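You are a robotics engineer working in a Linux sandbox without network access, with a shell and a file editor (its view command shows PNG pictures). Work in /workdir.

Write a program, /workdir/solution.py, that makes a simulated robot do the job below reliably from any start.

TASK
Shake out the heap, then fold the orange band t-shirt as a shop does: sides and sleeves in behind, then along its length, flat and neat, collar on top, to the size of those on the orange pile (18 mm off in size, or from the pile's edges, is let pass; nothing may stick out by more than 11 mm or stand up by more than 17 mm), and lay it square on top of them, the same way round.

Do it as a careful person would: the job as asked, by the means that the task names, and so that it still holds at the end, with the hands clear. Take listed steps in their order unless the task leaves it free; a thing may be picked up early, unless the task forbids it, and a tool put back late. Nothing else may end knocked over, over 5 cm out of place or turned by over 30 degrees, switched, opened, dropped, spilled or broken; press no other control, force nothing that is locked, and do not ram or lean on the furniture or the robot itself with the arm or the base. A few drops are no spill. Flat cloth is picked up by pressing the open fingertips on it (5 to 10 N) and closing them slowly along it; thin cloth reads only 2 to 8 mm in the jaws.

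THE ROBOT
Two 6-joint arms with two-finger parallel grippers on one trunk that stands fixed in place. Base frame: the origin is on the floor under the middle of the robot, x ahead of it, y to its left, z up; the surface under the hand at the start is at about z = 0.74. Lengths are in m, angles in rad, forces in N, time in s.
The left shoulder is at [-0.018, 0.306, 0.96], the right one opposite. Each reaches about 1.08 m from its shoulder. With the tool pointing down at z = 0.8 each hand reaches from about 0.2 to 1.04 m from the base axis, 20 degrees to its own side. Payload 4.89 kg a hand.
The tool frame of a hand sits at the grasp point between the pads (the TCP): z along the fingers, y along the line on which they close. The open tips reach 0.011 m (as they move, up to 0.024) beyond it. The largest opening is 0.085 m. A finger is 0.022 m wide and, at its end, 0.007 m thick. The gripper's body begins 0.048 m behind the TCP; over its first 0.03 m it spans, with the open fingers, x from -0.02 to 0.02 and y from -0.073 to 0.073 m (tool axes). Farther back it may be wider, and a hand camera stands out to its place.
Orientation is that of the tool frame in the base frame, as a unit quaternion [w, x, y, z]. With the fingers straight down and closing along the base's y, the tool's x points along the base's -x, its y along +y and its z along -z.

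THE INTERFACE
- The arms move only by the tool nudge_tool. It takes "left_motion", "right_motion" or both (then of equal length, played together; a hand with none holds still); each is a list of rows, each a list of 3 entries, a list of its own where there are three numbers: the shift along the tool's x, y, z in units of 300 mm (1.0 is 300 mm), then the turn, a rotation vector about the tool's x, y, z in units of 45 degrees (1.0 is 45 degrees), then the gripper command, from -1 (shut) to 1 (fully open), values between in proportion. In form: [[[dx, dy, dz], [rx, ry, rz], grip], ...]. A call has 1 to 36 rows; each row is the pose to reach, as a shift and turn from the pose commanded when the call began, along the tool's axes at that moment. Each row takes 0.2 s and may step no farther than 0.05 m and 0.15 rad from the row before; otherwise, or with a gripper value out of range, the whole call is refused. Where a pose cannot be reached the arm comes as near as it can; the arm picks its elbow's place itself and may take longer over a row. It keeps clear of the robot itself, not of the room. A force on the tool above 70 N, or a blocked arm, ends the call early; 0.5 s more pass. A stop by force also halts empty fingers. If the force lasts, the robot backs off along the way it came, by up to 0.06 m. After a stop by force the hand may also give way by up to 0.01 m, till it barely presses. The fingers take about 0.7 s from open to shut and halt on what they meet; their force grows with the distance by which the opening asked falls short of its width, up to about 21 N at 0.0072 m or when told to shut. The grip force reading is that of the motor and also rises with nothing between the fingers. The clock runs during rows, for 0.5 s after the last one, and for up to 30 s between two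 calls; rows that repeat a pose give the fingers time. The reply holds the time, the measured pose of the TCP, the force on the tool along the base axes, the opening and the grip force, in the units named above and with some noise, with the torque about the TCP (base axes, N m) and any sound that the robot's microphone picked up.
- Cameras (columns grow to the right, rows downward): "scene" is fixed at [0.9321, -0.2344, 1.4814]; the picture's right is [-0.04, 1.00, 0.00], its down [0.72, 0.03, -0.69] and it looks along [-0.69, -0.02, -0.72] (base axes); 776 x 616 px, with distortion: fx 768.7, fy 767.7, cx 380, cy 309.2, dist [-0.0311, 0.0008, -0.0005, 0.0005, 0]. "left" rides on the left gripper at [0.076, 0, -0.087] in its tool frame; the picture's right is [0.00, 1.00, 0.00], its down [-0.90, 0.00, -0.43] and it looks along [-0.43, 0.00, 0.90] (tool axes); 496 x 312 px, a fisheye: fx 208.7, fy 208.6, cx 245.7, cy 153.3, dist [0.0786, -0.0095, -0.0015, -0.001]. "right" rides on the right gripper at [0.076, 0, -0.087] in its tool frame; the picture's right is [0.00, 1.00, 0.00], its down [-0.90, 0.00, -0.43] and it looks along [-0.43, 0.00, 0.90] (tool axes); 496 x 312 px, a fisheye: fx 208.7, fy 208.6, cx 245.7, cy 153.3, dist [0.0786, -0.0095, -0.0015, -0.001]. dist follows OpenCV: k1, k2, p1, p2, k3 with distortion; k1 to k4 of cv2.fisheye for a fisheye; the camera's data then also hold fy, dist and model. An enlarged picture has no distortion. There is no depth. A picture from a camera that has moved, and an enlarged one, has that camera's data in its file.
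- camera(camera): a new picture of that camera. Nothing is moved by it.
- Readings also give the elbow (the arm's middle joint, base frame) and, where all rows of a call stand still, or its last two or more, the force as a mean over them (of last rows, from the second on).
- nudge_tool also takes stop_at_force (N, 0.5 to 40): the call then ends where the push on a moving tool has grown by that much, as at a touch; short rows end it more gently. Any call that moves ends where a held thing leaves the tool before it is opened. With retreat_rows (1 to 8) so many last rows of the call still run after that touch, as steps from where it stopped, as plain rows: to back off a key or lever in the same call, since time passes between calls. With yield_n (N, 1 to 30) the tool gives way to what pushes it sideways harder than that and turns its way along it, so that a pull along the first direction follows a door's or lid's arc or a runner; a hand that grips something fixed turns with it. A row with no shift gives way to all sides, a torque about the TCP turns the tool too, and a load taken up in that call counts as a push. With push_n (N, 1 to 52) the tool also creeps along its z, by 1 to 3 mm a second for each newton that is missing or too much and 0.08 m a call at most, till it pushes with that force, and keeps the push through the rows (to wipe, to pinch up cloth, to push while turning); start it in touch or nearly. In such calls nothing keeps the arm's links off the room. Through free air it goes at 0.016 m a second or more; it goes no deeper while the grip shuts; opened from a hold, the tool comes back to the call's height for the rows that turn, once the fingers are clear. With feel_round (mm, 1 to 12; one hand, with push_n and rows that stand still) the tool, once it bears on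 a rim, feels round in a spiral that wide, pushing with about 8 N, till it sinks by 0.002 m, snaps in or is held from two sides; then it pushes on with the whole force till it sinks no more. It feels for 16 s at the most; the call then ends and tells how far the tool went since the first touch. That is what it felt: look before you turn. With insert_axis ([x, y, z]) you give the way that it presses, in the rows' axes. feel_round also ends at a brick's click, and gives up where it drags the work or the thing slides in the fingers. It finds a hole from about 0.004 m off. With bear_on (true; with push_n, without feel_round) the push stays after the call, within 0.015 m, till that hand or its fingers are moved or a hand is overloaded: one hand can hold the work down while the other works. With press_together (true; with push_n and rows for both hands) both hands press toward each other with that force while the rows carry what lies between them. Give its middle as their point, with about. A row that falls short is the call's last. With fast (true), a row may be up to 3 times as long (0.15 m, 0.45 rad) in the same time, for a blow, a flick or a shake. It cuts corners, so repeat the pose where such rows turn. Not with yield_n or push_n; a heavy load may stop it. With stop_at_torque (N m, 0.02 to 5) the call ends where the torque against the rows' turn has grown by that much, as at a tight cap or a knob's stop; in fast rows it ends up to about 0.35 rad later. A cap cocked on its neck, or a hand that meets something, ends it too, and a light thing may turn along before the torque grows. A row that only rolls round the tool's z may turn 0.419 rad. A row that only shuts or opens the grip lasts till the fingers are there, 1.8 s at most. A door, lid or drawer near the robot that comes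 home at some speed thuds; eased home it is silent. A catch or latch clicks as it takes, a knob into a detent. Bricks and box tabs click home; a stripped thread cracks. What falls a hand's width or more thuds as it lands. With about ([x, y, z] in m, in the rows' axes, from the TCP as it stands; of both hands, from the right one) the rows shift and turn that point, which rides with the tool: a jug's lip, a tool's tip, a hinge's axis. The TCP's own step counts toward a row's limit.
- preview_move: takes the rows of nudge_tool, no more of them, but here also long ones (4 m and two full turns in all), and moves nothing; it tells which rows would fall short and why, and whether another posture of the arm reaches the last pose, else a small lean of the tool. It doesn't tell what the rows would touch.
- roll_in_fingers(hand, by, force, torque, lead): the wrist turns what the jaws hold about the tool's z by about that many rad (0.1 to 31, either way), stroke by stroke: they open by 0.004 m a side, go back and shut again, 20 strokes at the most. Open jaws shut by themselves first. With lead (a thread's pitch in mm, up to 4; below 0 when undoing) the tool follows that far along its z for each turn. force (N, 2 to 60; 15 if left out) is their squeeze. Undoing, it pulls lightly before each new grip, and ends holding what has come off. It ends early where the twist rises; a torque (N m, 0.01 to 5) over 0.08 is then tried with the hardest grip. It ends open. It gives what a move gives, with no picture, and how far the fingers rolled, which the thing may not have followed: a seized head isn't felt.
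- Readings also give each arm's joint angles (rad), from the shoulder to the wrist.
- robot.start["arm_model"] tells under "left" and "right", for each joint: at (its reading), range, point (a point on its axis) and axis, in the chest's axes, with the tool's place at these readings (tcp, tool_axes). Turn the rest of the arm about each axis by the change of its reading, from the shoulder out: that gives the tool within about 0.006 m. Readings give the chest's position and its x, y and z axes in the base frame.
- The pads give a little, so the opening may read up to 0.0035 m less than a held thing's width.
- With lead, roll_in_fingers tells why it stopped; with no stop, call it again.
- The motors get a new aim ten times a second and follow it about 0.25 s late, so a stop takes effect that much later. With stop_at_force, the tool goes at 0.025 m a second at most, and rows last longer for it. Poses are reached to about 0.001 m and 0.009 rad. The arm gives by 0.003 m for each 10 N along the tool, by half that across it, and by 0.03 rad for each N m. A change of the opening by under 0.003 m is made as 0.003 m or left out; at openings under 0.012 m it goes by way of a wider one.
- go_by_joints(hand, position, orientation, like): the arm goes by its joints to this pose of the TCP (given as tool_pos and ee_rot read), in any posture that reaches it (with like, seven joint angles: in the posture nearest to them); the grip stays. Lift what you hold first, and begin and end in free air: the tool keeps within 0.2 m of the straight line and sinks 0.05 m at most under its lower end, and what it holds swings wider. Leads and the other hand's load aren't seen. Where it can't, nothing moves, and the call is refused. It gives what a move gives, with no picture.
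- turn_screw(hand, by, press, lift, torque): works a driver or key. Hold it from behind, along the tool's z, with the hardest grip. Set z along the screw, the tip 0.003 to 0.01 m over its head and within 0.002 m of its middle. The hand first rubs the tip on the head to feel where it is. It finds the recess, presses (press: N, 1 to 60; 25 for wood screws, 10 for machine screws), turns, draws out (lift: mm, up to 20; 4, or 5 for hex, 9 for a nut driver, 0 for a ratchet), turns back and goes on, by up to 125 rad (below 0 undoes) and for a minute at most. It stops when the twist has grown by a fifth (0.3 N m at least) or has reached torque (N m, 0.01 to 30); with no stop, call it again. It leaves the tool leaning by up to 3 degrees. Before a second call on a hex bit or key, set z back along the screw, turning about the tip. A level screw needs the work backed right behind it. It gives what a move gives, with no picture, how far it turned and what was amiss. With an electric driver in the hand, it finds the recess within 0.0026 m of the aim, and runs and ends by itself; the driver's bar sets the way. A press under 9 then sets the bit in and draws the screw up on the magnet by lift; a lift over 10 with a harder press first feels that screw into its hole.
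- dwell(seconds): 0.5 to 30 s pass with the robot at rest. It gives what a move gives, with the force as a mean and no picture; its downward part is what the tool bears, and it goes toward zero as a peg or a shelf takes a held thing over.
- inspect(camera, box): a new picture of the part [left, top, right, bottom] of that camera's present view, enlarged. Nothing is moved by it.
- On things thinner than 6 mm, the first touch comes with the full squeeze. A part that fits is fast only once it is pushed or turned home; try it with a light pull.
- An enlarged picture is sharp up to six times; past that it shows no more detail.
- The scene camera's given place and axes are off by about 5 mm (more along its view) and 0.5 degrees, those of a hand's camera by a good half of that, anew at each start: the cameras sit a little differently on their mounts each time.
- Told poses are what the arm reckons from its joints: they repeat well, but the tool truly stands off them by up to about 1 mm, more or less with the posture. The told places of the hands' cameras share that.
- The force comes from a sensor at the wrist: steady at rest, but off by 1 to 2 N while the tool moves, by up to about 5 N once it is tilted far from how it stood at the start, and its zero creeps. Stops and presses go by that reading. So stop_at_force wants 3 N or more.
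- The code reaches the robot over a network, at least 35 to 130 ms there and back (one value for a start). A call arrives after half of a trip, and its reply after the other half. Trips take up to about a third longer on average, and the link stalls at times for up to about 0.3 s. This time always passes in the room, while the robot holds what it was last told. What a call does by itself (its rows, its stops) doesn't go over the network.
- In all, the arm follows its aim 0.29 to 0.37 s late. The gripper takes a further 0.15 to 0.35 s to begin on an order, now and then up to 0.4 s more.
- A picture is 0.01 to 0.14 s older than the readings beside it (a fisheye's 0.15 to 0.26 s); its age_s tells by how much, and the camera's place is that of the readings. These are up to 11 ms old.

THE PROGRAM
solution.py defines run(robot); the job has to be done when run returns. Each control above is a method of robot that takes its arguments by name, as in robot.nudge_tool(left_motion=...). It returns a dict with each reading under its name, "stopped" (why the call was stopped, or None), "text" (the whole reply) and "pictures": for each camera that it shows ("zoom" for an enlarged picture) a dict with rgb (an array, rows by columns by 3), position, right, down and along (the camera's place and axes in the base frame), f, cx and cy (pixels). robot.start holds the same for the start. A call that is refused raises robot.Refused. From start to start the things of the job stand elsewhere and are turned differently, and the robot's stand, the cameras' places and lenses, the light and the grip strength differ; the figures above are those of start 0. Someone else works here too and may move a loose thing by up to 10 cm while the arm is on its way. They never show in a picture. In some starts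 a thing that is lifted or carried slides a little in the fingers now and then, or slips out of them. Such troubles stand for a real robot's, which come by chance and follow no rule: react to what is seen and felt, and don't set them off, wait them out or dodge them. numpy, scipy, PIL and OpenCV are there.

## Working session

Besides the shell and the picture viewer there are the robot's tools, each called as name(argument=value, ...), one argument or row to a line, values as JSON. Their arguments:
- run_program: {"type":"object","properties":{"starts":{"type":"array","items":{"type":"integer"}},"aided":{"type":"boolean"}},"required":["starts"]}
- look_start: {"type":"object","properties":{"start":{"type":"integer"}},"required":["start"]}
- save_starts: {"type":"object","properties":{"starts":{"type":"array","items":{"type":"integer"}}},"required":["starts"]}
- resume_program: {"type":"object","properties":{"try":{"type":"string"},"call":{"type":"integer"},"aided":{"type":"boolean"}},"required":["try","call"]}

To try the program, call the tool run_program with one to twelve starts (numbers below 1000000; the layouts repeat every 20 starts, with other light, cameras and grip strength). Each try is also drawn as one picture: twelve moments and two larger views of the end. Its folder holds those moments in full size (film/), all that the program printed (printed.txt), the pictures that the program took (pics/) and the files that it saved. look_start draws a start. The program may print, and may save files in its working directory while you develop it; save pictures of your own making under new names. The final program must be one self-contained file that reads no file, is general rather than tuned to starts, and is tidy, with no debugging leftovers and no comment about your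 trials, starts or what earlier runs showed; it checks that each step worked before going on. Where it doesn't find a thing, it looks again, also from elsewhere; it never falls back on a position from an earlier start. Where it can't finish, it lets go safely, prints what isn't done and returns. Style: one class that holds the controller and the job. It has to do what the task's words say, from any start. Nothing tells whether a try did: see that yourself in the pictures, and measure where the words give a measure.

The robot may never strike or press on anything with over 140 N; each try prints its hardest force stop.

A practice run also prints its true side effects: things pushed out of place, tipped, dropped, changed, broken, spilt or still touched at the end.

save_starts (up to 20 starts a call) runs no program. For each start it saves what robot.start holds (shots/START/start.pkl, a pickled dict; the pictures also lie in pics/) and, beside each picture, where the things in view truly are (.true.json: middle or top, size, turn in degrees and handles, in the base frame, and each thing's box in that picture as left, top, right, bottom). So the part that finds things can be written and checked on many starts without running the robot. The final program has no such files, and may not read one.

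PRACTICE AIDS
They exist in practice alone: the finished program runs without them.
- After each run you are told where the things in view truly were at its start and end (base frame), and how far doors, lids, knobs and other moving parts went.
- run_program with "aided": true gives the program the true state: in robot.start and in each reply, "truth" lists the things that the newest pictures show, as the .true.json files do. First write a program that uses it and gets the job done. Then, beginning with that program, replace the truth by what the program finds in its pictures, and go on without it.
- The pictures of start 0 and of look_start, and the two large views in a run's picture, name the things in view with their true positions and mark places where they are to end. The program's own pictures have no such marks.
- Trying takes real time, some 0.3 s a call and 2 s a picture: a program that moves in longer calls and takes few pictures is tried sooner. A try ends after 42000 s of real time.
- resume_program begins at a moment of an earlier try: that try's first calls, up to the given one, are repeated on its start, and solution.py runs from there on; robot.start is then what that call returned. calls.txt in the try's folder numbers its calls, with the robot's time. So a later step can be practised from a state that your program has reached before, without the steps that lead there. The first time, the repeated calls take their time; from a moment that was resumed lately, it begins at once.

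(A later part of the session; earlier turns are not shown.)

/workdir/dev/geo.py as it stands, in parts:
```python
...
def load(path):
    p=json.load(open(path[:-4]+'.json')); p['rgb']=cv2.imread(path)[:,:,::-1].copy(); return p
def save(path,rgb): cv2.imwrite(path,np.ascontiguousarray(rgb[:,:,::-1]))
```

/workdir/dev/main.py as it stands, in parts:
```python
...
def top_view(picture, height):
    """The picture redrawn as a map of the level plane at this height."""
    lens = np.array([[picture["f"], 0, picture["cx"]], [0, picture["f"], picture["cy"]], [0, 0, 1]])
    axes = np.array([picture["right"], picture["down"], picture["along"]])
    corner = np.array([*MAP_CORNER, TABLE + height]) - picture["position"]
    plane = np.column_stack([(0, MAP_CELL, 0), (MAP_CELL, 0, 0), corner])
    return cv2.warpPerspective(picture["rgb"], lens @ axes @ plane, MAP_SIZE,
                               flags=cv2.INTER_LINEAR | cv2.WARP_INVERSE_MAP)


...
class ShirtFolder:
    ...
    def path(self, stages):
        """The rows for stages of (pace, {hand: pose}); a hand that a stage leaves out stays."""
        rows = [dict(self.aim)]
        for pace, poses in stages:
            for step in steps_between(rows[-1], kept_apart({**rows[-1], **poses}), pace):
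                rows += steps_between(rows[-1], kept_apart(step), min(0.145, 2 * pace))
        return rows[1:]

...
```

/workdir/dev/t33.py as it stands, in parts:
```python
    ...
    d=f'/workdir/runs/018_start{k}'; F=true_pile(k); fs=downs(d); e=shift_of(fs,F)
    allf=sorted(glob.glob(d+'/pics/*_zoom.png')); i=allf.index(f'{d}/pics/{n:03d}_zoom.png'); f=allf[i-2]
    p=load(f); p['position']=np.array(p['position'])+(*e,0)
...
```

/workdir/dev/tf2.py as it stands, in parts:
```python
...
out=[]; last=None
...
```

View /workdir/dev/o.png

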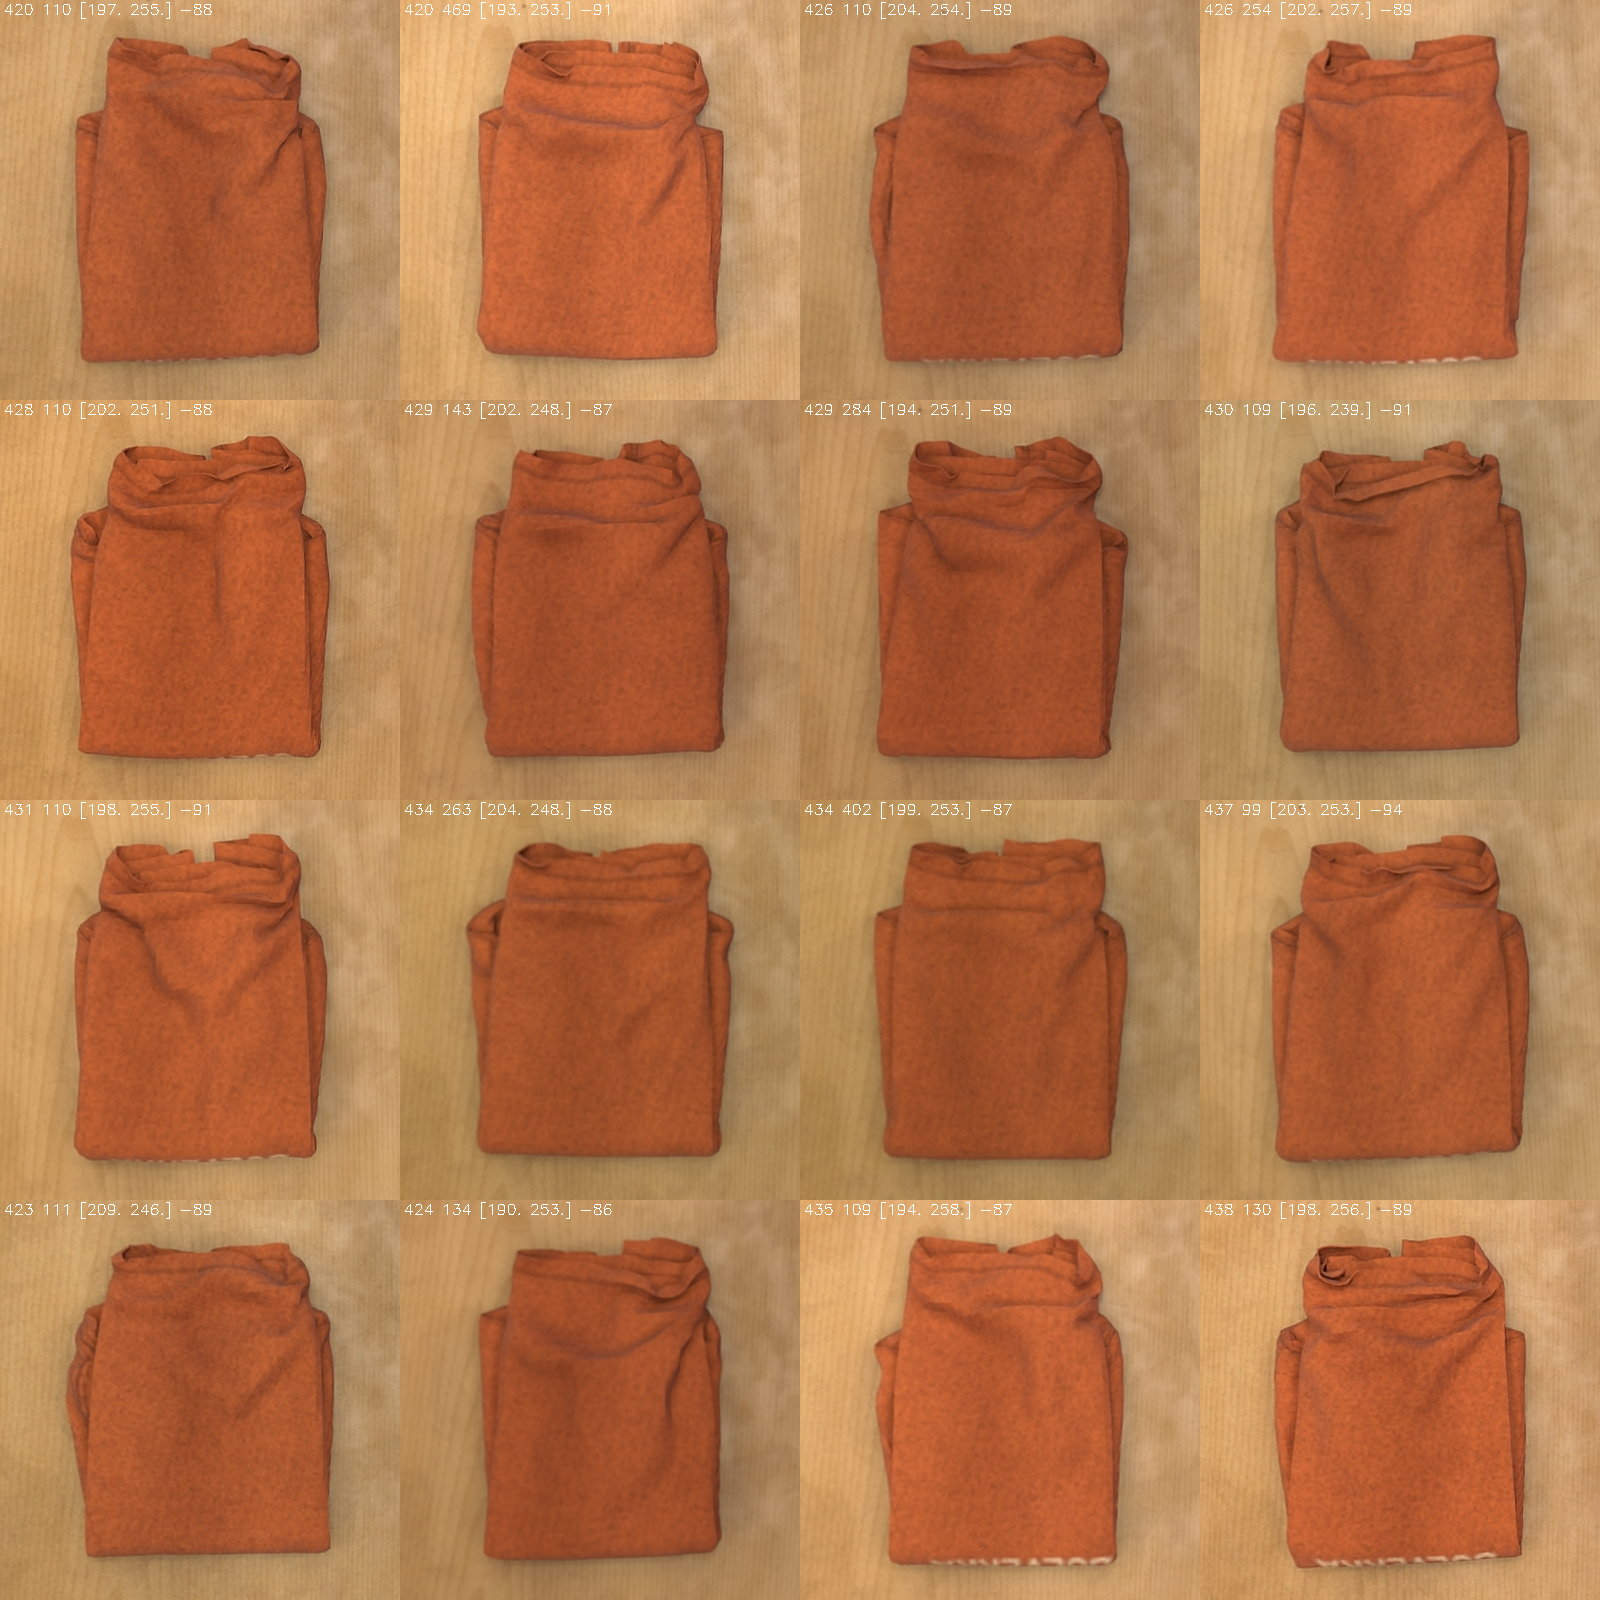

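```bash
cd /workdir; ls runs/017_start406 runs/016_start386; cat dev/v1.py; cat dev/wrap.py; cat dev/mk.sh; grep -h "" runs/017_start406/log.txt | tail -60 | cut -c1-220
```

```text
runs/016_start386:
calls.txt
film.png
log.txt
printed.txt
solution.py
v_0.png
v_1.png
v_10.png
v_11.png
v_2.png
v_3.png
v_4.png
v_5.png
v_6.png
v_7.png
v_8.png
v_9.png
v_arc.png
v_f1l.png
v_f1r.png

runs/017_start406:
calls.txt
deep.pkl
end.pkl
film.png
laid.pkl
log.txt
patted.pkl
printed.txt
s_b1.pkl
s_b2.pkl
s_deep.pkl
s_end.pkl
solution.py
v_0.png
v_1.png
v_2.png
v_3.png
v_4.png
v_5.png
v_6.png
v_7.png
v_8.png
v_9.png
v_C.png
v_P.png
v_Q.png
v_arc.png
v_deep.png
v_end.png
v_f1l.png
v_f1r.png
v_h1l.png
v_h1r.png
v_h2l.png
v_h2r.png
v_laid.png
v_o1.png
v_patted.png
def variant(d, k):
    G = lambda l: {'left': l, 'right': (90, .034, .032, 8)}
    EDGE = {'b': G((70, .03, .032, 27)), 'c': G((62, .034, .032, 27))}
    TAPER = {'t': (.08, .0985), 'n': (.086, .0975)}
    T = {0: '3t7b', 6: '3n1b', 8: '5t7c', 9: '0t1b', 11: '3n7c', 12: '5n1b', 14: '3t1c', 17: '3t7b', 5: '3t7b', 1: '3t7b', 7: '3t1b', 13: '3n7b'}
    name = T.get(k % 20, '3t7b'); sag, t, r, e = name
    return dict(FOLD_GRIPS=EDGE[e], TAPER=TAPER[t], SAG=int(sag) / 10, FOLD_ROLL=0.02 + int(r) / 1000, DEEP=0.002 if k % 2 else 0.004, NAME=name)


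# ======================= dev wrapper
import os, sys, json, pickle
sys.path.insert(0, '/workdir/dev')
from geo import save
class Tap:
    def __init__(s, r, d): s.r, s.d, s.start, s.Refused, s.n, s.t0 = r, d, r.start, r.Refused, 0, time.time(); s.truth = {}; s.pile = None; s.t = 0
    def __getattr__(s, name):
        def call(**kw):
            f = sys._getframe(1); who = []
            while f and len(who) < 3:
                if f.f_code.co_name not in ('move', 'wrapped', 'run', '<lambda>', '<genexpr>', '<listcomp>', 'stage'): who.append(f.f_code.co_name)
                f = f.f_back
            r = getattr(s.r, name)(**kw); s.n += 1; s.t = r.get('time', s.t)
            n = len(kw.get('left_motion') or kw.get('right_motion') or [])
            hs = ' | '.join(f"{h[0]} {np.round(r[h+'_tool_pos'],3).tolist()} F{r[h+'_wrist_force']} w{r[h+'_grip_width']}" for h in SIGN if h + '_motion' in kw and h + '_tool_pos' in r and name == 'nudge_tool').replace(', ', ',')
            s.d.log(f"#{s.n} [{time.time()-s.t0:.0f}] t={s.t:.1f} {name[:4]} {'<'.join(who[:2])}({n})", 'STOP' if r.get('stopped') else '', hs)
            extra = [l for l in r['text'].split('\n') if any(w in l for w in ('short', 'stopped', 'out of reach', 'left the', 'sound', 'heard', 'thud'))]
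            if extra: s.d.log('    !', str(extra)[:330])
            for t in r.get('truth', []) or []:
                if 'folded' in t['name'] and t['centre'][2] > 0.762: s.pile = t
                if 'band' in t['name']: s.truth = t
            if name == 'inspect': s.pic = r['pictures']['zoom']
            return r
        return call
class Done(Exception): pass
class Dev(ShirtFolder):
    LIMIT = 235; SPREAD = 160; LENIENT = 125; STRICT = False; DEEP = 0.003
    def __init__(s, robot):
        s.f = open('log.txt', 'a'); s.k = int(''.join(c for c in os.getcwd().split('start')[-1].split('_')[0] if c.isdigit()) or 0); s.m = 0; s.act = 'start'; s.q = 0
        super().__init__(Tap(robot, s))
    def log(s, *a): print(*a, file=s.f, flush=True)
    def require(s, ok, why):
        if not ok: s.log('    CHECK FAILED', why)
        if s.STRICT or any(w in why for w in ('not found', 'slipped', 'time', 'sight')): super().require(ok, why)
    def map_of(s, *a):
        s.im = super().map_of(*a); return s.im
    def picture(s, *a):
        p = super().picture(*a); s.pics = getattr(s, 'pics', [])[-1:] + [p]; return p
    def dump(s, name, patch):
        im = s.im.copy(); px = lambda p: tuple(int(v) for v in ((np.asarray(p[:2]) - MAP_CORNER) / MAP_CELL)[::-1]); T = s.robot.truth
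        if patch is not None: cv2.polylines(im, [np.array([px(p) for p in patch.rim], np.int32)], True, (0, 255, 0))
        for i, p in enumerate(T.get('own_corners', []) + ([T['neck']] if 'neck' in T else [])): cv2.putText(im, 'HhSsN'[i], tuple(np.add(px(p), (-5, 5)).tolist()), 0, 0.5, (255, 255, 255), 2)
        cv2.putText(im, f"{s.act} {T.get('top_z', '')}", (250, 410), 0, 0.8, (255, 255, 0), 2); save(f'v_{name}.png', im)
        s.log('    ==', name, s.act, 'pic', s.robot.n, patch and round(area(patch), 4), json.dumps({k: T[k] for k in ('own_corners', 'neck', 'lies_open', 'top_z', 'corners') if k in T}).replace(', ', ','))
    def survey(s, *a):
        super().survey(*a); s.dump(str(s.m), s.shirt); s.m += 1; F = None
        if s.act in ('lay_by_hem', 'lay_by_tips') and area(s.shirt) > 0.09:
            F = find_hem(s.shirt)
            if F: s.log('    hem', np.round(F.origin, 3), round(F.heading), 'UP' if face_up(s.shirt, F) else 'down', np.round(1000 * flaws(s.shirt, F)).tolist())
        if s.robot.t > s.LIMIT or (s.robot.t > s.SPREAD and s.act not in ('fold_side', 'fold_length') and not (s.act == 'lay_by_hem' and F and not face_up(s.shirt, F))): raise Done
        if s.robot.t > s.LENIENT: FLAT_ENOUGH[:] = (0.05, 0.15, 0.05)
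    def take_as_pile(s, patch):
        ok = super().take_as_pile(patch); t = s.robot.pile
        if ok and t: s.log('    pile', np.round(1000 * to_local(Frame(np.array(t['centre'][:2]), t['yaw'] + 90), s.pile.origin)), round(s.pile.heading - t['yaw'] - 90, 1), np.round(s.pile_size, 3), 'shift', np.round(s.camera_shift, 4))
        return ok
    def put_down(s):
        if s.act != 'start': s.log('    SETBACK', s.reading['stopped']); s.act = 'put_down'
        super().put_down()
    def oblique(s, c, d, name):
        d = unit(d); s.move((QUICK, {'right': hand_pose('right', np.array(c[:2]) - 0.19 * d, 0.11, heading_of(d), 45 * d, WIDE_OPEN)})); s.picture(c[:2], 0.17, c[2]); save(f'v_{name}.png', s.robot.pic['rgb'][::-1, ::-1].copy())
    def fingers(s, name):
        for h in SIGN: s.robot.inspect(camera=h, box=[126, 70, 366, 310]); save(f'v_{name}{h[0]}.png', s.robot.pic['rgb'])
    def local(s, name):
        t = s.robot.pile; T = s.robot.truth
        if t and T:
            F = Frame(np.array(t['centre'][:2]), t['yaw'] + 90); mm = lambda P: str(np.round(1000 * np.c_[to_local(F, np.array(P)[:, :2]), np.array(P)[:, 2] - 0.781]).astype(int).tolist()).replace(', ', ',')
            s.log('    ' + name, mm(T['corners']), 'top', round(1000 * (T['top_z'] - 0.781)), 'HhN', mm(T['own_corners'][:2] + [T['neck']]), 'pile', t['centre'], t['yaw'])
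    def still_holding(s, hands):
        if s.act in ('stack', 'fold_length'):
            s.h = getattr(s, 'h', 0) + 1; n = f'h{s.h}' if s.act == 'stack' else 'f1'; s.h *= s.act == 'stack'; s.fingers(n)
            if s.act == 'stack': s.local('HELD')
        super().still_holding(hands)
    def follow_collar(s, hem):
        c = super().follow_collar(hem); F = s.frame._replace(origin=hem); save('v_arc.png', s.robot.pic['rgb']); T = s.robot.truth
        s.log('    collar', np.round(1000 * to_local(F, c)), 'was', round(1000 * to_local(s.frame, s.shirt.rim)[:, 1].max()), 'true move', T and np.round(1000 * (to_local(F, np.array(T['neck'][:2])) - to_local(s.frame, np.array(s.neck[:2])))), 'call', s.robot.n); return c
    def check_sides(s, folded):
        super().check_sides(folded); model = outline(folded); off = cKDTree(s.shirt.rim).query(to_world(s.frame, model))[0]
        s.log('    sides', [[int(1000 * (side * to_local(s.frame, edge_at(s.shirt, s.frame, (side, 0), v))[0] - half_width(v))) for v in (.03, .12, .24, .33, .39)] for side in folded], 'collar', int(1000 * off[model[:, 1] > 0.455].max()))
        if len(folded) == 2: s.dump('C', s.shirt)
    def result(s, name):
        s.local(name); s.log('    over', name, s.shirt and np.round(1000 * overhang(s.shirt, s.pile, (0.215, 0.244))).tolist()); save(f'v_{name}.png', s.robot.pic['rgb'])
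        pickle.dump(dict(pile=tuple(s.pile), rim=s.pile_rim, size=s.pile_size, shirt=tuple(s.shirt) if s.shirt else None, shift=s.camera_shift, pic=s.robot.pic, truth=s.robot.truth, true_pile=s.robot.pile), open(name + '.pkl', 'wb'))
    def look_at_stack(s):
        super().look_at_stack(); name = s.names.pop(0); s.result(name)
        if name in ('laid', 'end'): s.dump('PQ'[name == 'end'], s.shirt)
    def find_bumps(s):
        most, spots = super().find_bumps(); s.q += 1; s.local(f'bump{s.q}'); s.log('    rise', round(1000 * most, 1), np.round(1000 * np.array(spots)).astype(int).tolist())
        for name in (f'b{s.q}', s.names[0]): pickle.dump(dict(pics=s.pics, truth=s.robot.truth, pile=s.robot.pile), open(f's_{name}.pkl', 'wb'))
        return most, spots
    def fold_length(s):
        s.neck = s.robot.truth.get('neck')
        s.act = 'fold_length'; super().fold_length(); s.log('    size', np.round(fit_box(s.shirt.rim, s.frame.heading)[1], 3))
    def stack(s):
        s.act = 'stack'
        try: super().stack()
        except Missed: raise
        except Setback as e: s.log('    FAILED', e); s.hover(s.pile.origin, 0.45); s.picture(s.pile.origin, 0.3, 0.05); save('v_top.png', s.robot.pic['rgb']); raise Done
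    def smooth(s):
        s.act = 'smooth'; s.names = ['laid', 'patted', 'end', 'deep']; super().smooth()
    def faults(s):
        f = super().faults(); s.log('    FAULTS', f); s.oblique((*s.pile.origin, 0.05), (0, -1), 'o1'); s.hover(s.pile.origin, 0.3)
        if s.DEEP:
            s.pat([(u, v) for v in (-0.1, -0.06, -0.02, 0.02, 0.06) for u in (0.035, -0.035)], WIDE_OPEN, s.DEEP); s.find_bumps(); s.look_at_stack()
        return []
for name in ('shake_by_tip', 'lay_by_tips', 'lay_by_hem', 'fold_side'):
    def make(name):
        def wrapped(s, *a): s.act = name; return getattr(ShirtFolder, name)(s, *a)
        return wrapped
    setattr(Dev, name, make(name))
def run(robot):
    d = Dev(robot); v = variant(d, d.k % 100) or {}; d.log('cfg', v)
    for key, value in v.items():
        if key == 'TAPER': SIDE_FOLD[:, 0] = value
        elif key in globals(): globals()[key] = value
        else: setattr(d, key, value)
    try: d.run()
    except Done: d.log('    TIME UP')
#!/bin/bash
cd /workdir; cat dev/main.py dev/wrap.py "$@" > solution.py; python3 -m py_compile solution.py; date
#99 [6265] t=187.6 nudg hover<look_down(4)  l [0.5,0.2,1.011] F[1.0,0.1,-0.3] w0.0853 | r [0.552,-0.623,1.2] F[-0.4,0.3,-0.1] w0.0853
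#100 [6267] t=187.6 insp picture<picture(0)  
    pile [-0. -2.] -0.6 [0.208 0.232] shift [-0.0015  0.0028  0.    ]
#101 [6273] t=190.2 nudg hover<stack(4)  l [0.5,0.201,1.01] F[1.3,-0.5,-0.4] w0.0853 | r [0.661,-0.261,1.05] F[-0.2,0.0,-0.1] w0.0853
#102 [6298] t=192.2 nudg pinch<stack(6)  l [0.605,-0.155,0.768] F[-1.5,2.2,3.2] w0.0499 | r [0.751,-0.154,0.768] F[-1.3,0.3,1.8] w0.0481
#103 [6440] t=194.3 nudg pinch<stack(7)  l [0.608,-0.168,0.769] F[-1.4,3.4,5.8] w0.0075 | r [0.752,-0.165,0.767] F[-2.4,0.0,3.5] w0.0084
#104 [6822] t=200.5 nudg stack<stack(24)  l [0.604,-0.509,1.046] F[-0.9,1.6,4.4] w0.0064 | r [0.605,-0.633,1.117] F[-1.3,-0.6,-1.3] w0.0075
#105 [6833] t=200.5 insp fingers<still_holding(0)  
#106 [6843] t=200.5 insp fingers<still_holding(0)  
    HELD [[-77,108,110],[-67,155,144],[139,120,197],[151,84,239]] top 342 HhN [[69,103,28],[-18,133,82],[-3,163,114]] pile [0.476, -0.624, 0.771] -110.0
#107 [7171] t=204.7 nudg stack<stack(16)  l [0.409,-0.512,0.808] F[2.3,1.1,8.5] w0.0067 | r [0.357,-0.648,0.812] F[2.0,-0.9,6.3] w0.0084
#108 [7185] t=204.7 insp fingers<still_holding(0)  
#109 [7199] t=204.7 insp fingers<still_holding(0)  
    HELD [[-86,-103,23],[-86,80,13],[106,83,24],[83,-95,20]] top 48 HhN [[71,100,8],[-22,83,7],[-13,87,7]] pile [0.476, -0.624, 0.771] -110.0
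#110 [7450] t=209.3 nudg let_go<stack(6)  l [0.386,-0.494,0.851] F[0.3,1.2,2.6] w0.0447 | r [0.329,-0.636,0.847] F[0.0,-0.4,-0.6] w0.0452
#111 [7461] t=211.7 nudg hover<look_down(7)  l [0.5,0.199,1.011] F[1.4,0.0,-0.6] w0.0853 | r [0.55,-0.624,1.2] F[-0.5,0.0,0.0] w0.0853
#112 [7464] t=211.7 insp picture<picture(0)  
    laid [[-88,-114,28],[-86,81,12],[105,84,21],[90,-99,3]] top 51 HhN [[71,99,5],[-22,84,5],[-15,86,5]] pile [0.477, -0.621, 0.771] -109.0
    over laid [9.0, -10.0, -10.0, 2.0]
    == P smooth pic 112 0.0451 {"own_corners": [[0.594,-0.586,0.786],[0.549,-0.669,0.786],[0.476,-0.59,0.794],[0.486,-0.646,0.794]],"neck": [0.554,-0.663,0.786],"lies_open": 0.23,"top_z": 0.832,"corners": [[0.341,-0.667,
#113 [7606] t=215.2 nudg slide_square<smooth(13)  l [0.501,0.199,1.011] F[0.2,-0.3,0.2] w0.0853 | r [0.513,-0.644,0.861] F[-0.1,0.2,0.0] w0.0853
#114 [7969] t=223.3 nudg pat<smooth(36)  l [0.501,0.199,1.011] F[0.6,0.3,-0.3] w0.0853 | r [0.426,-0.567,0.851] F[0.2,0.0,-0.1] w0.0853
#115 [8337] t=231.3 nudg pat<smooth(36)  l [0.501,0.199,1.011] F[0.6,-0.4,0.1] w0.0853 | r [0.484,-0.64,0.85] F[-0.3,-0.2,-0.3] w0.0853
#116 [8411] t=234.8 nudg pat<smooth(14)  l [0.5,0.2,1.011] F[0.8,0.3,0.8] w0.0853 | r [0.529,-0.632,0.851] F[-0.3,-0.1,-0.1] w0.0853
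#117 [8415] t=236.4 nudg hover<look_down(4)  l [0.5,0.2,1.01] F[0.5,-0.6,0.4] w0.0853 | r [0.55,-0.623,1.199] F[-0.3,0.0,-0.1] w0.0853
#118 [8418] t=236.4 insp picture<picture(0)  
    patted [[-88,-125,15],[-80,99,2],[105,81,23],[90,-107,23]] top 34 HhN [[70,102,4],[-31,88,3],[-21,94,3]] pile [0.477, -0.621, 0.771] -109.0
    over patted [7.0, -10.0, -12.0, 13.0]
#119 [8484] t=239.9 nudg slide_square<smooth(13)  l [0.5,0.2,1.01] F[-0.3,0.7,-0.3] w0.0853 | r [0.514,-0.644,0.861] F[0.1,0.2,0.0] w0.0853
#120 [8490] t=241.1 nudg hover<find_bumps(2)  l [0.5,0.2,1.01] F[0.5,-0.3,-0.1] w0.0853 | r [0.584,-0.588,1.03] F[-0.5,-0.1,-0.2] w0.0853
#121 [8492] t=242.2 dwel find_bumps<find_bumps(0)  
#122 [8494] t=242.2 insp picture<picture(0)  
#123 [8496] t=243.3 nudg hover<find_bumps(1)  l [0.5,0.2,1.01] F[0.4,0.0,-0.8] w0.0853 | r [0.514,-0.659,1.03] F[-0.1,-0.5,-0.3] w0.0853
#124 [8500] t=244.4 dwel find_bumps<find_bumps(0)  
#125 [8501] t=244.4 insp picture<picture(0)  
    bump1 [[-88,-126,15],[-83,99,2],[80,101,7],[94,-103,17]] top 35 HhN [[69,102,3],[-33,89,3],[-25,94,3]] pile [0.477, -0.621, 0.771] -109.0
    rise 7.5 [[69, -60], [26, -14], [72, -23], [5, 15]]
#126 [8506] t=246.0 nudg hover<look_down(2)  l [0.5,0.2,1.01] F[0.7,0.2,0.5] w0.0853 | r [0.551,-0.623,1.2] F[0.1,0.4,-0.4] w0.0853
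#127 [8507] t=246.0 insp picture<picture(0)  
    end [[-88,-126,15],[-83,99,2],[80,101,7],[94,-103,17]] top 35 HhN [[69,102,3],[-33,89,3],[-25,94,3]] pile [0.477, -0.621, 0.771] -109.0
    over end [4.0, -10.0, -11.0, 13.0]
    == Q smooth pic 127 0.0464 {"own_corners": [[0.596,-0.589,0.784],[0.55,-0.681,0.784],[0.476,-0.592,0.791],[0.485,-0.65,0.79]],"neck": [0.558,-0.675,0.784],"lies_open": 0.25,"top_z": 0.816,"corners": [[0.329,-0.663,0.
    FAULTS []
#128 [8513] t=248.1 nudg oblique<faults(5)  l [0.5,0.2,1.01] F[0.1,0.0,0.4] w0.0853 | r [0.473,-0.426,0.865] F[-2.9,-0.9,-3.6] w0.0853
#129 [8514] t=248.1 insp picture<picture(0)  
#130 [8520] t=250.2 nudg hover<faults(6)  l [0.501,0.2,1.01] F[1.0,0.0,0.1] w0.0853 | r [0.474,-0.623,1.051] F[-0.5,0.0,-0.3] w0.0853
#131 [8703] t=258.2 nudg pat<faults(36)  l [0.5,0.2,1.01] F[1.0,0.8,0.2] w0.0853 | r [0.467,-0.584,0.85] F[-0.4,0.3,-0.1] w0.0853
#132 [8859] t=266.2 nudg pat<faults(36)  l [0.5,0.2,1.01] F[0.3,0.4,1.0] w0.0853 | r [0.518,-0.677,0.851] F[0.0,-0.3,-0.6] w0.0853
#133 [8864] t=267.6 nudg hover<find_bumps(3)  l [0.5,0.2,1.01] F[0.6,1.2,0.2] w0.0853 | r [0.584,-0.589,1.03] F[-0.1,0.3,-0.5] w0.0853
#134 [8867] t=268.7 dwel find_bumps<find_bumps(0)  
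#135 [8868] t=268.7 insp picture<picture(0)  
#136 [8873] t=270.6 nudg hover<find_bumps(1)  l [0.5,0.2,1.01] F[0.9,0.4,-0.8] w0.0853 | r [0.515,-0.659,1.03] F[0.3,0.2,-0.3] w0.0853
#137 [8876] t=271.7 dwel find_bumps<find_bumps(0)  
#138 [8878] t=271.7 insp picture<picture(0)  
    bump2 [[-87,-128,12],[-82,100,2],[83,102,9],[91,-110,23]] top 34 HhN [[72,105,8],[-33,89,3],[-22,93,4]] pile [0.477, -0.621, 0.771] -109.0
    rise 7.5 [[70, -75], [36, -22], [70, -11]]
#139 [8887] t=274.2 nudg hover<look_down(2)  l [0.5,0.2,1.01] F[0.2,0.2,-0.5] w0.0853 | r [0.551,-0.623,1.2] F[-0.2,0.0,-0.1] w0.0853
#140 [8888] t=274.2 insp picture<picture(0)  
    deep [[-87,-128,12],[-82,100,2],[83,102,9],[91,-110,23]] top 34 HhN [[72,105,8],[-33,89,3],[-22,93,4]] pile [0.477, -0.621, 0.771] -109.0
    over deep [4.0, -7.0, -10.0, 14.0]
```

```bash
cd /workdir; for d in runs/017_start*; do echo "$(basename $d) $(grep -o "NAME': '[^']*" $d/log.txt) $(grep 'size \[' $d/log.txt | tail -1)"; grep -E "HELD|  laid|over laid|over end" $d/log.txt | cut -c1-190; done; python3 dev/ov.py 017:laid 4
```

```text
017_start400 NAME': '3t7b     size [0.202 0.25 ]
    HELD [[128,92,222],[-55,102,78],[-61,185,111],[125,149,169]] top 333 HhN [[74,126,23],[-20,157,72],[-5,177,98]] pile [0.42, -0.708, 0.771] -90.0
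    HELD [[76,-115,21],[-97,-98,28],[-66,109,31],[86,125,2]] top 53 HhN [[86,125,2],[-31,109,3],[-9,98,16]] pile [0.42, -0.708, 0.771] -90.0
    laid [[-91,-116,21],[-68,109,29],[86,124,0],[85,-109,26]] top 50 HhN [[86,124,0],[-32,108,2],[-11,100,16]] pile [0.42, -0.708, 0.771] -90.0
    over laid [8.0, -6.0, -4.0, 1.0]
    over end [9.0, -4.0, 0.0, 3.0]
017_start401 NAME': '3t7b     size [0.188 0.253]
    HELD [[106,105,232],[-71,104,64],[-91,161,110],[91,160,117]] top 313 HhN [[41,127,22],[-15,130,48],[-12,157,87]] pile [0.45, -0.665, 0.771] -83.0
    HELD [[69,-98,23],[-89,-102,21],[-105,82,6],[72,121,5]] top 45 HhN [[41,126,5],[-17,112,7],[-16,98,22]] pile [0.45, -0.665, 0.771] -83.0
    laid [[78,-100,19],[-88,-115,36],[-106,83,5],[72,122,4]] top 45 HhN [[41,127,4],[-17,114,7],[-16,99,22]] pile [0.448, -0.662, 0.771] -83.0
    over laid [0.0, -5.0, 2.0, 0.0]
    over end [0.0, -6.0, 4.0, 4.0]
017_start405 NAME': '3t7b     size [0.211 0.252]
    HELD [[-80,111,72],[-81,178,136],[126,146,158],[135,109,258]] top 319 HhN [[49,132,35],[-22,131,53],[-4,161,84]] pile [0.482, -0.614, 0.771] -102.0
    HELD [[-93,-99,21],[-80,111,4],[92,130,-2],[99,-84,20]] top 43 HhN [[70,129,-3],[-29,113,6],[-5,111,14]] pile [0.482, -0.614, 0.771] -102.0
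    laid [[-89,-105,28],[-82,110,3],[91,129,-5],[99,-90,20]] top 42 HhN [[70,130,-4],[-30,112,6],[-5,111,12]] pile [0.483, -0.611, 0.771] -101.0
    over laid [20.0, -2.0, 2.0, -5.0]
    over end [9.0, 5.0, 8.0, -1.0]
017_start406 NAME': '3n1b     size [0.197 0.255]
    HELD [[-77,108,110],[-67,155,144],[139,120,197],[151,84,239]] top 342 HhN [[69,103,28],[-18,133,82],[-3,163,114]] pile [0.476, -0.624, 0.771] -110.0
    HELD [[-86,-103,23],[-86,80,13],[106,83,24],[83,-95,20]] top 48 HhN [[71,100,8],[-22,83,7],[-13,87,7]] pile [0.476, -0.624, 0.771] -110.0
    laid [[-88,-114,28],[-86,81,12],[105,84,21],[90,-99,3]] top 51 HhN [[71,99,5],[-22,84,5],[-15,86,5]] pile [0.477, -0.621, 0.771] -109.0
    over laid [9.0, -10.0, -10.0, 2.0]
    over end [4.0, -10.0, -11.0, 13.0]
017_start407 NAME': '3t1b     size [0.214 0.257]
    HELD [[96,107,61],[-83,99,141],[-103,144,141],[99,168,110]] top 294 HhN [[39,119,40],[-20,124,23],[-12,147,60]] pile [0.44, -0.639, 0.771] -86.0
    HELD [[75,-108,21],[-107,-92,15],[-85,120,34],[93,108,4]] top 44 HhN [[44,110,3],[-45,129,0],[-28,113,18]] pile [0.44, -0.639, 0.771] -86.0
    laid [[82,-106,18],[-105,-103,21],[-86,121,32],[93,108,3]] top 46 HhN [[45,112,4],[-46,131,0],[-29,113,17]] pile [0.438, -0.639, 0.771] -86.0
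    over laid [4.0, 7.0, 5.0, -4.0]
    over end [5.0, 10.0, 4.0, 0.0]
017_start408 NAME': '5t7c 
017_start409 NAME': '0t1b     size [0.198 0.249]
    HELD [[123,80,222],[-58,95,72],[-73,172,111],[129,137,88]] top 315 HhN [[73,112,23],[7,137,58],[-1,162,75]] pile [0.429, -0.683, 0.771] -96.0
    HELD [[53,-108,20],[-99,-97,16],[-70,121,10],[112,80,44]] top 50 HhN [[73,108,11],[-2,106,8],[-12,111,8]] pile [0.429, -0.683, 0.771] -96.0
    laid [[-99,-106,17],[-96,99,10],[112,83,38],[83,-93,6]] top 50 HhN [[74,109,7],[-2,105,7],[-13,111,7]] pile [0.428, -0.683, 0.771] -97.0
    over laid [13.0, -4.0, -5.0, -5.0]
    over end [5.0, 1.0, -6.0, 2.0]
017_start411 NAME': '3n7c     size [0.198 0.254]
    HELD [[132,101,228],[-87,102,84],[-76,170,154],[121,147,153]] top 329 HhN [[44,127,27],[-37,145,65],[0,165,99]] pile [0.449, -0.678, 0.771] -90.0
    HELD [[62,-109,21],[-91,-103,23],[-78,97,17],[77,123,-3]] top 50 HhN [[51,128,0],[-40,116,4],[-7,97,22]] pile [0.449, -0.678, 0.771] -90.0
    laid [[-91,-109,20],[-96,83,22],[77,123,-4],[78,-97,26]] top 47 HhN [[52,128,0],[-39,118,4],[-7,98,22]] pile [0.447, -0.674, 0.771] -90.0
    over laid [8.0, -10.0, 3.0, -4.0]
    over end [2.0, -5.0, 10.0, 2.0]
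017_start412 NAME': '5n1b     size [0.199 0.253]
    HELD [[-64,92,95],[-87,177,139],[125,145,177],[124,98,236]] top 324 HhN [[38,128,29],[-17,146,68],[-4,170,85]] pile [0.434, -0.639, 0.771] -104.0
    HELD [[-95,-94,11],[-92,91,12],[79,124,6],[75,-94,19]] top 45 HhN [[59,125,1],[-28,103,5],[-4,112,9]] pile [0.433, -0.639, 0.771] -104.0
    laid [[-92,-101,14],[-92,91,12],[78,124,2],[81,-99,17]] top 47 HhN [[58,126,0],[-29,103,5],[-5,113,8]] pile [0.433, -0.634, 0.771] -103.0
    over laid [14.0, -12.0, -2.0, -8.0]
    over end [4.0, -6.0, -1.0, 0.0]
017_start413 NAME': '3n7b     size [0.203 0.252]
    HELD [[89,89,52],[-88,97,142],[-105,132,204],[92,162,113]] top 289 HhN [[46,117,30],[-16,131,29],[-16,144,66]] pile [0.487, -0.629, 0.771] -68.0
    HELD [[79,-100,25],[-100,-97,21],[-103,94,22],[94,104,4]] top 43 HhN [[48,117,9],[-16,117,10],[-20,102,29]] pile [0.487, -0.629, 0.771] -68.0
    laid [[80,-98,31],[-99,-102,22],[-102,97,21],[102,96,2]] top 49 HhN [[48,118,9],[-15,118,10],[-19,103,29]] pile [0.486, -0.629, 0.771] -69.0
    over laid [0.0, 2.0, -3.0, -7.0]
    over end [6.0, 0.0, -0.0, -2.0]
017_start414 NAME': '3t1c     size [0.197 0.254]
    HELD [[143,96,259],[-50,105,77],[-71,168,153],[139,127,197]] top 334 HhN [[60,118,26],[-14,150,66],[4,165,102]] pile [0.459, -0.664, 0.771] -97.0
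    HELD [[-91,-103,19],[-65,107,13],[98,93,13],[75,-93,22]] top 47 HhN [[56,105,7],[-20,96,7],[-9,98,11]] pile [0.459, -0.664, 0.771] -97.0
    laid [[-84,-115,23],[-66,107,11],[96,92,7],[80,-100,23]] top 52 HhN [[54,106,7],[-21,96,4],[-9,97,8]] pile [0.459, -0.661, 0.771] -96.0
    over laid [4.0, -11.0, -10.0, -3.0]
    over end [6.0, -12.0, -10.0, 8.0]
017_start417 NAME': '3t7b     size [0.19  0.258]
    HELD [[-28,92,78],[-61,152,144],[138,147,159],[148,105,246]] top 323 HhN [[109,120,9],[-4,160,65],[18,167,96]] pile [0.439, -0.64, 0.771] -106.0
    HELD [[-74,-97,12],[-73,97,7],[116,120,-9],[87,-83,18]] top 46 HhN [[106,107,-24],[1,118,6],[7,105,23]] pile [0.439, -0.64, 0.771] -106.0
    laid [[-70,-101,27],[-73,97,7],[118,120,-10],[89,-91,21]] top 46 HhN [[106,108,-25],[2,119,5],[8,107,22]] pile [0.439, -0.636, 0.771] -105.0
    over laid [34.0, -10.0, -6.0, -8.0]
    over end [29.0, -11.0, -2.0, -2.0]
400 laid ext [-100. -122.] [116. 120.] box [ 6. -3.] 2.5 [215. 238.] pile [1. 1.] -0.5 [206. 229.] cen [  3. -11.] top 50
401 laid ext [-111. -121.] [ 99. 127.] box [-4.  1.] -2.3 [207. 234.] pile [-8.  2.] -0.8 [206. 229.] cen [-3. -7.] top 45
405 laid ext [-108. -117.] [124. 126.] box [6. 3.] 2.0 [227. 239.] pile [-2.  1.] -1.1 [207. 232.] cen [ 8. -2.] top 42
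406 laid ext [-102. -128.] [111. 111.] box [ 3. -8.] 1.6 [209. 239.] pile [-3. -2.] -1.6 [208. 232.] cen [  6. -18.] top 51
407 laid ext [-115. -116.] [112. 129.] box [-4.  6.] 1.0 [221. 238.] pile [-1.  2.] 0.4 [207. 231.] cen [-5. -3.] top 46
409 laid ext [-102. -116.] [122. 118.] box [ 4. -0.] 6.2 [220. 235.] pile [1. 1.] 0.7 [206. 230.] cen [ 4. -8.] top 50
411 laid ext [-100. -115.] [112. 129.] box [4. 3.] 2.0 [210. 238.] pile [-2.  3.] -1.3 [206. 230.] cen [ 2. -8.] top 47
412 laid ext [-101. -113.] [115. 124.] box [4. 5.] 4.3 [212. 240.] pile [-4.  3.] -1.5 [207. 230.] cen [ 6. -4.] top 47
413 laid ext [-110. -113.] [108. 120.] box [-1.  3.] 0.9 [215. 229.] pile [0. 1.] -0.1 [206. 230.] cen [-0. -8.] top 49
414 laid ext [-101. -120.] [107. 114.] box [ 2. -2.] 0.9 [206. 232.] pile [-4.  1.] -1.1 [207. 231.] cen [  9. -14.] top 52
417 laid ext [ -99. -114.] [138. 120.] box [12.  2.] 6.0 [229. 239.] pile [-1.  1.] -1.8 [208. 232.] cen [26.  2.] top 46
```

View /workdir/dev/o.png

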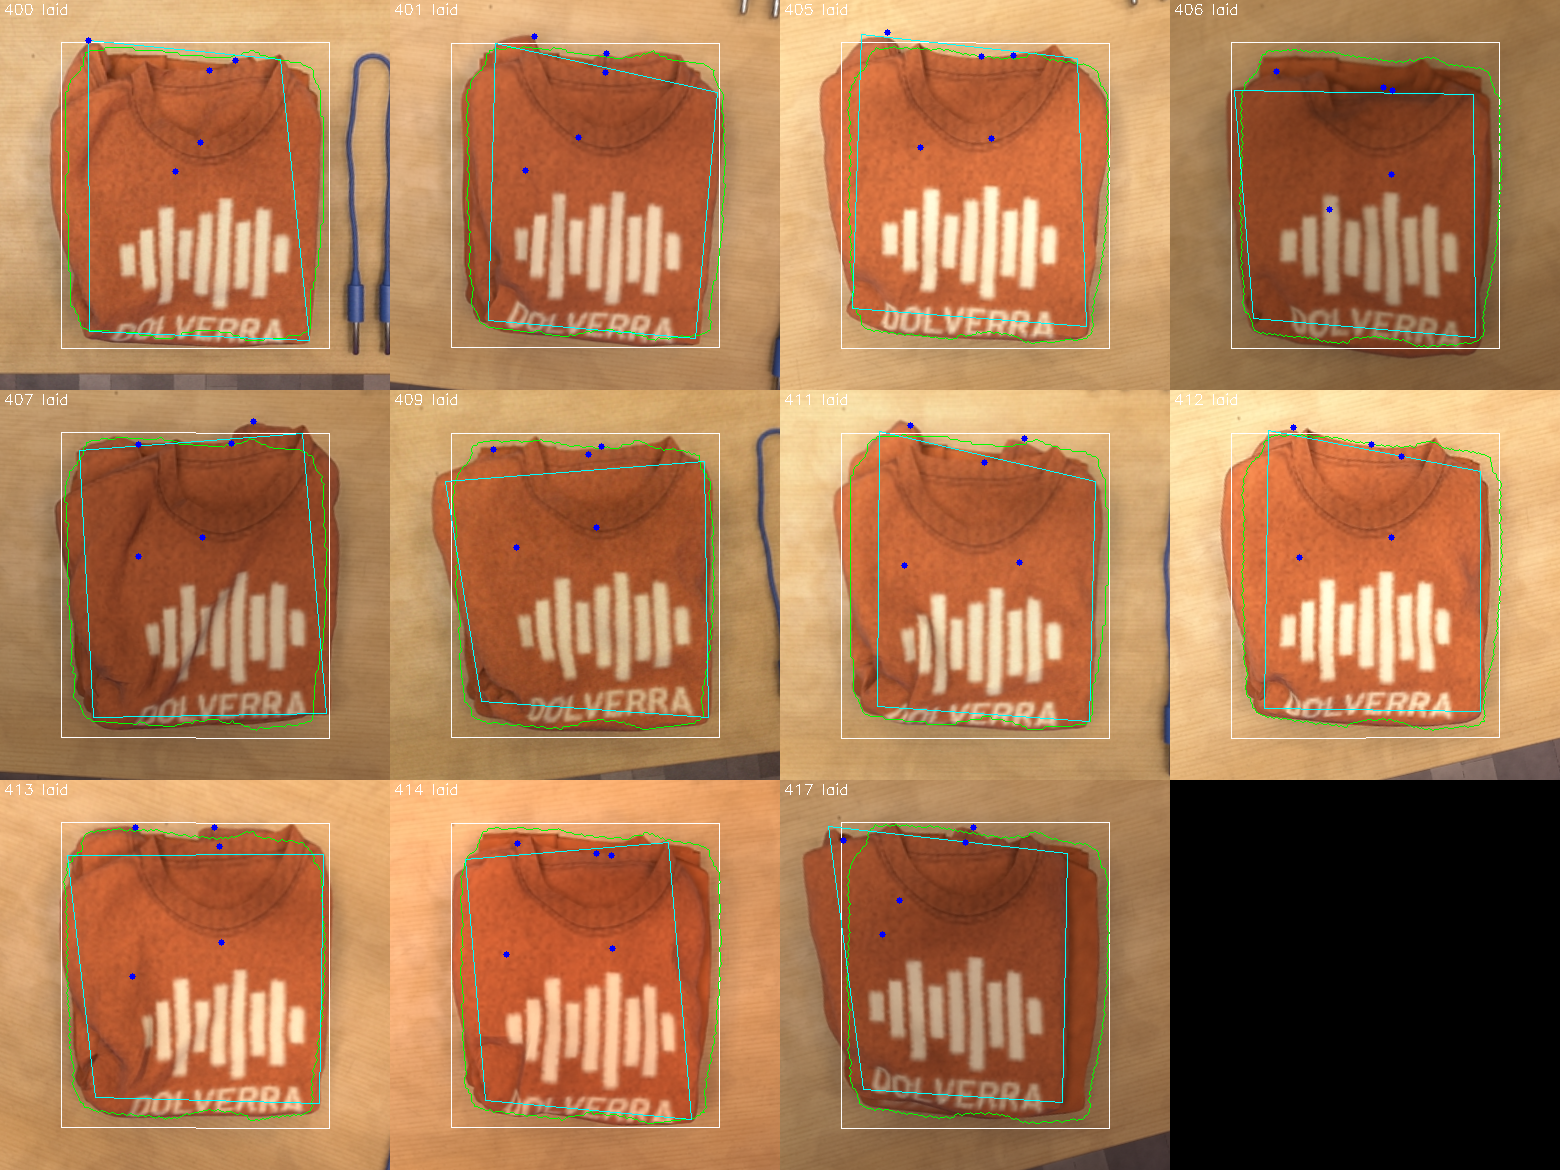

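```bash
cd /workdir; cat > dev/sheet3.py <<'EOF'
# sheet3.py dir first last cols scale : top views of the closer survey pictures
import sys,glob,json,cv2,numpy as np
sys.path.insert(0,'/workdir/dev')
import main as M
from geo import *
d,a,b,cols,k=sys.argv[1],int(sys.argv[2]),int(sys.argv[3]),int(sys.argv[4]),float(sys.argv[5]); out=[]
fs=sorted(glob.glob(d+'/pics/*_zoom.png')); ns=[int(f[-12:-9]) for f in fs]
for f,n in zip(fs,ns):
    if a<=n<=b and n-1 in ns:
        p=load(f)
        if abs(p['position'][2]-1.366)>0.02: continue
        im=M.top_view(p,0.004)[30:430,100:530]; im=cv2.resize(im,None,fx=k,fy=k,interpolation=cv2.INTER_AREA)
        cv2.putText(im,str(n),(3,16),0,0.55,(255,255,0),2); out.append(im)
out+=[out[0]*0]*(-len(out)%cols); save('/workdir/dev/o.png',np.vstack([np.hstack(out[i:i+cols]) for i in range(0,len(out),cols)]))
EOF
python3 dev/sheet3.py runs/018_start420 0 510 7 0.6
```

```text
(no output)
```

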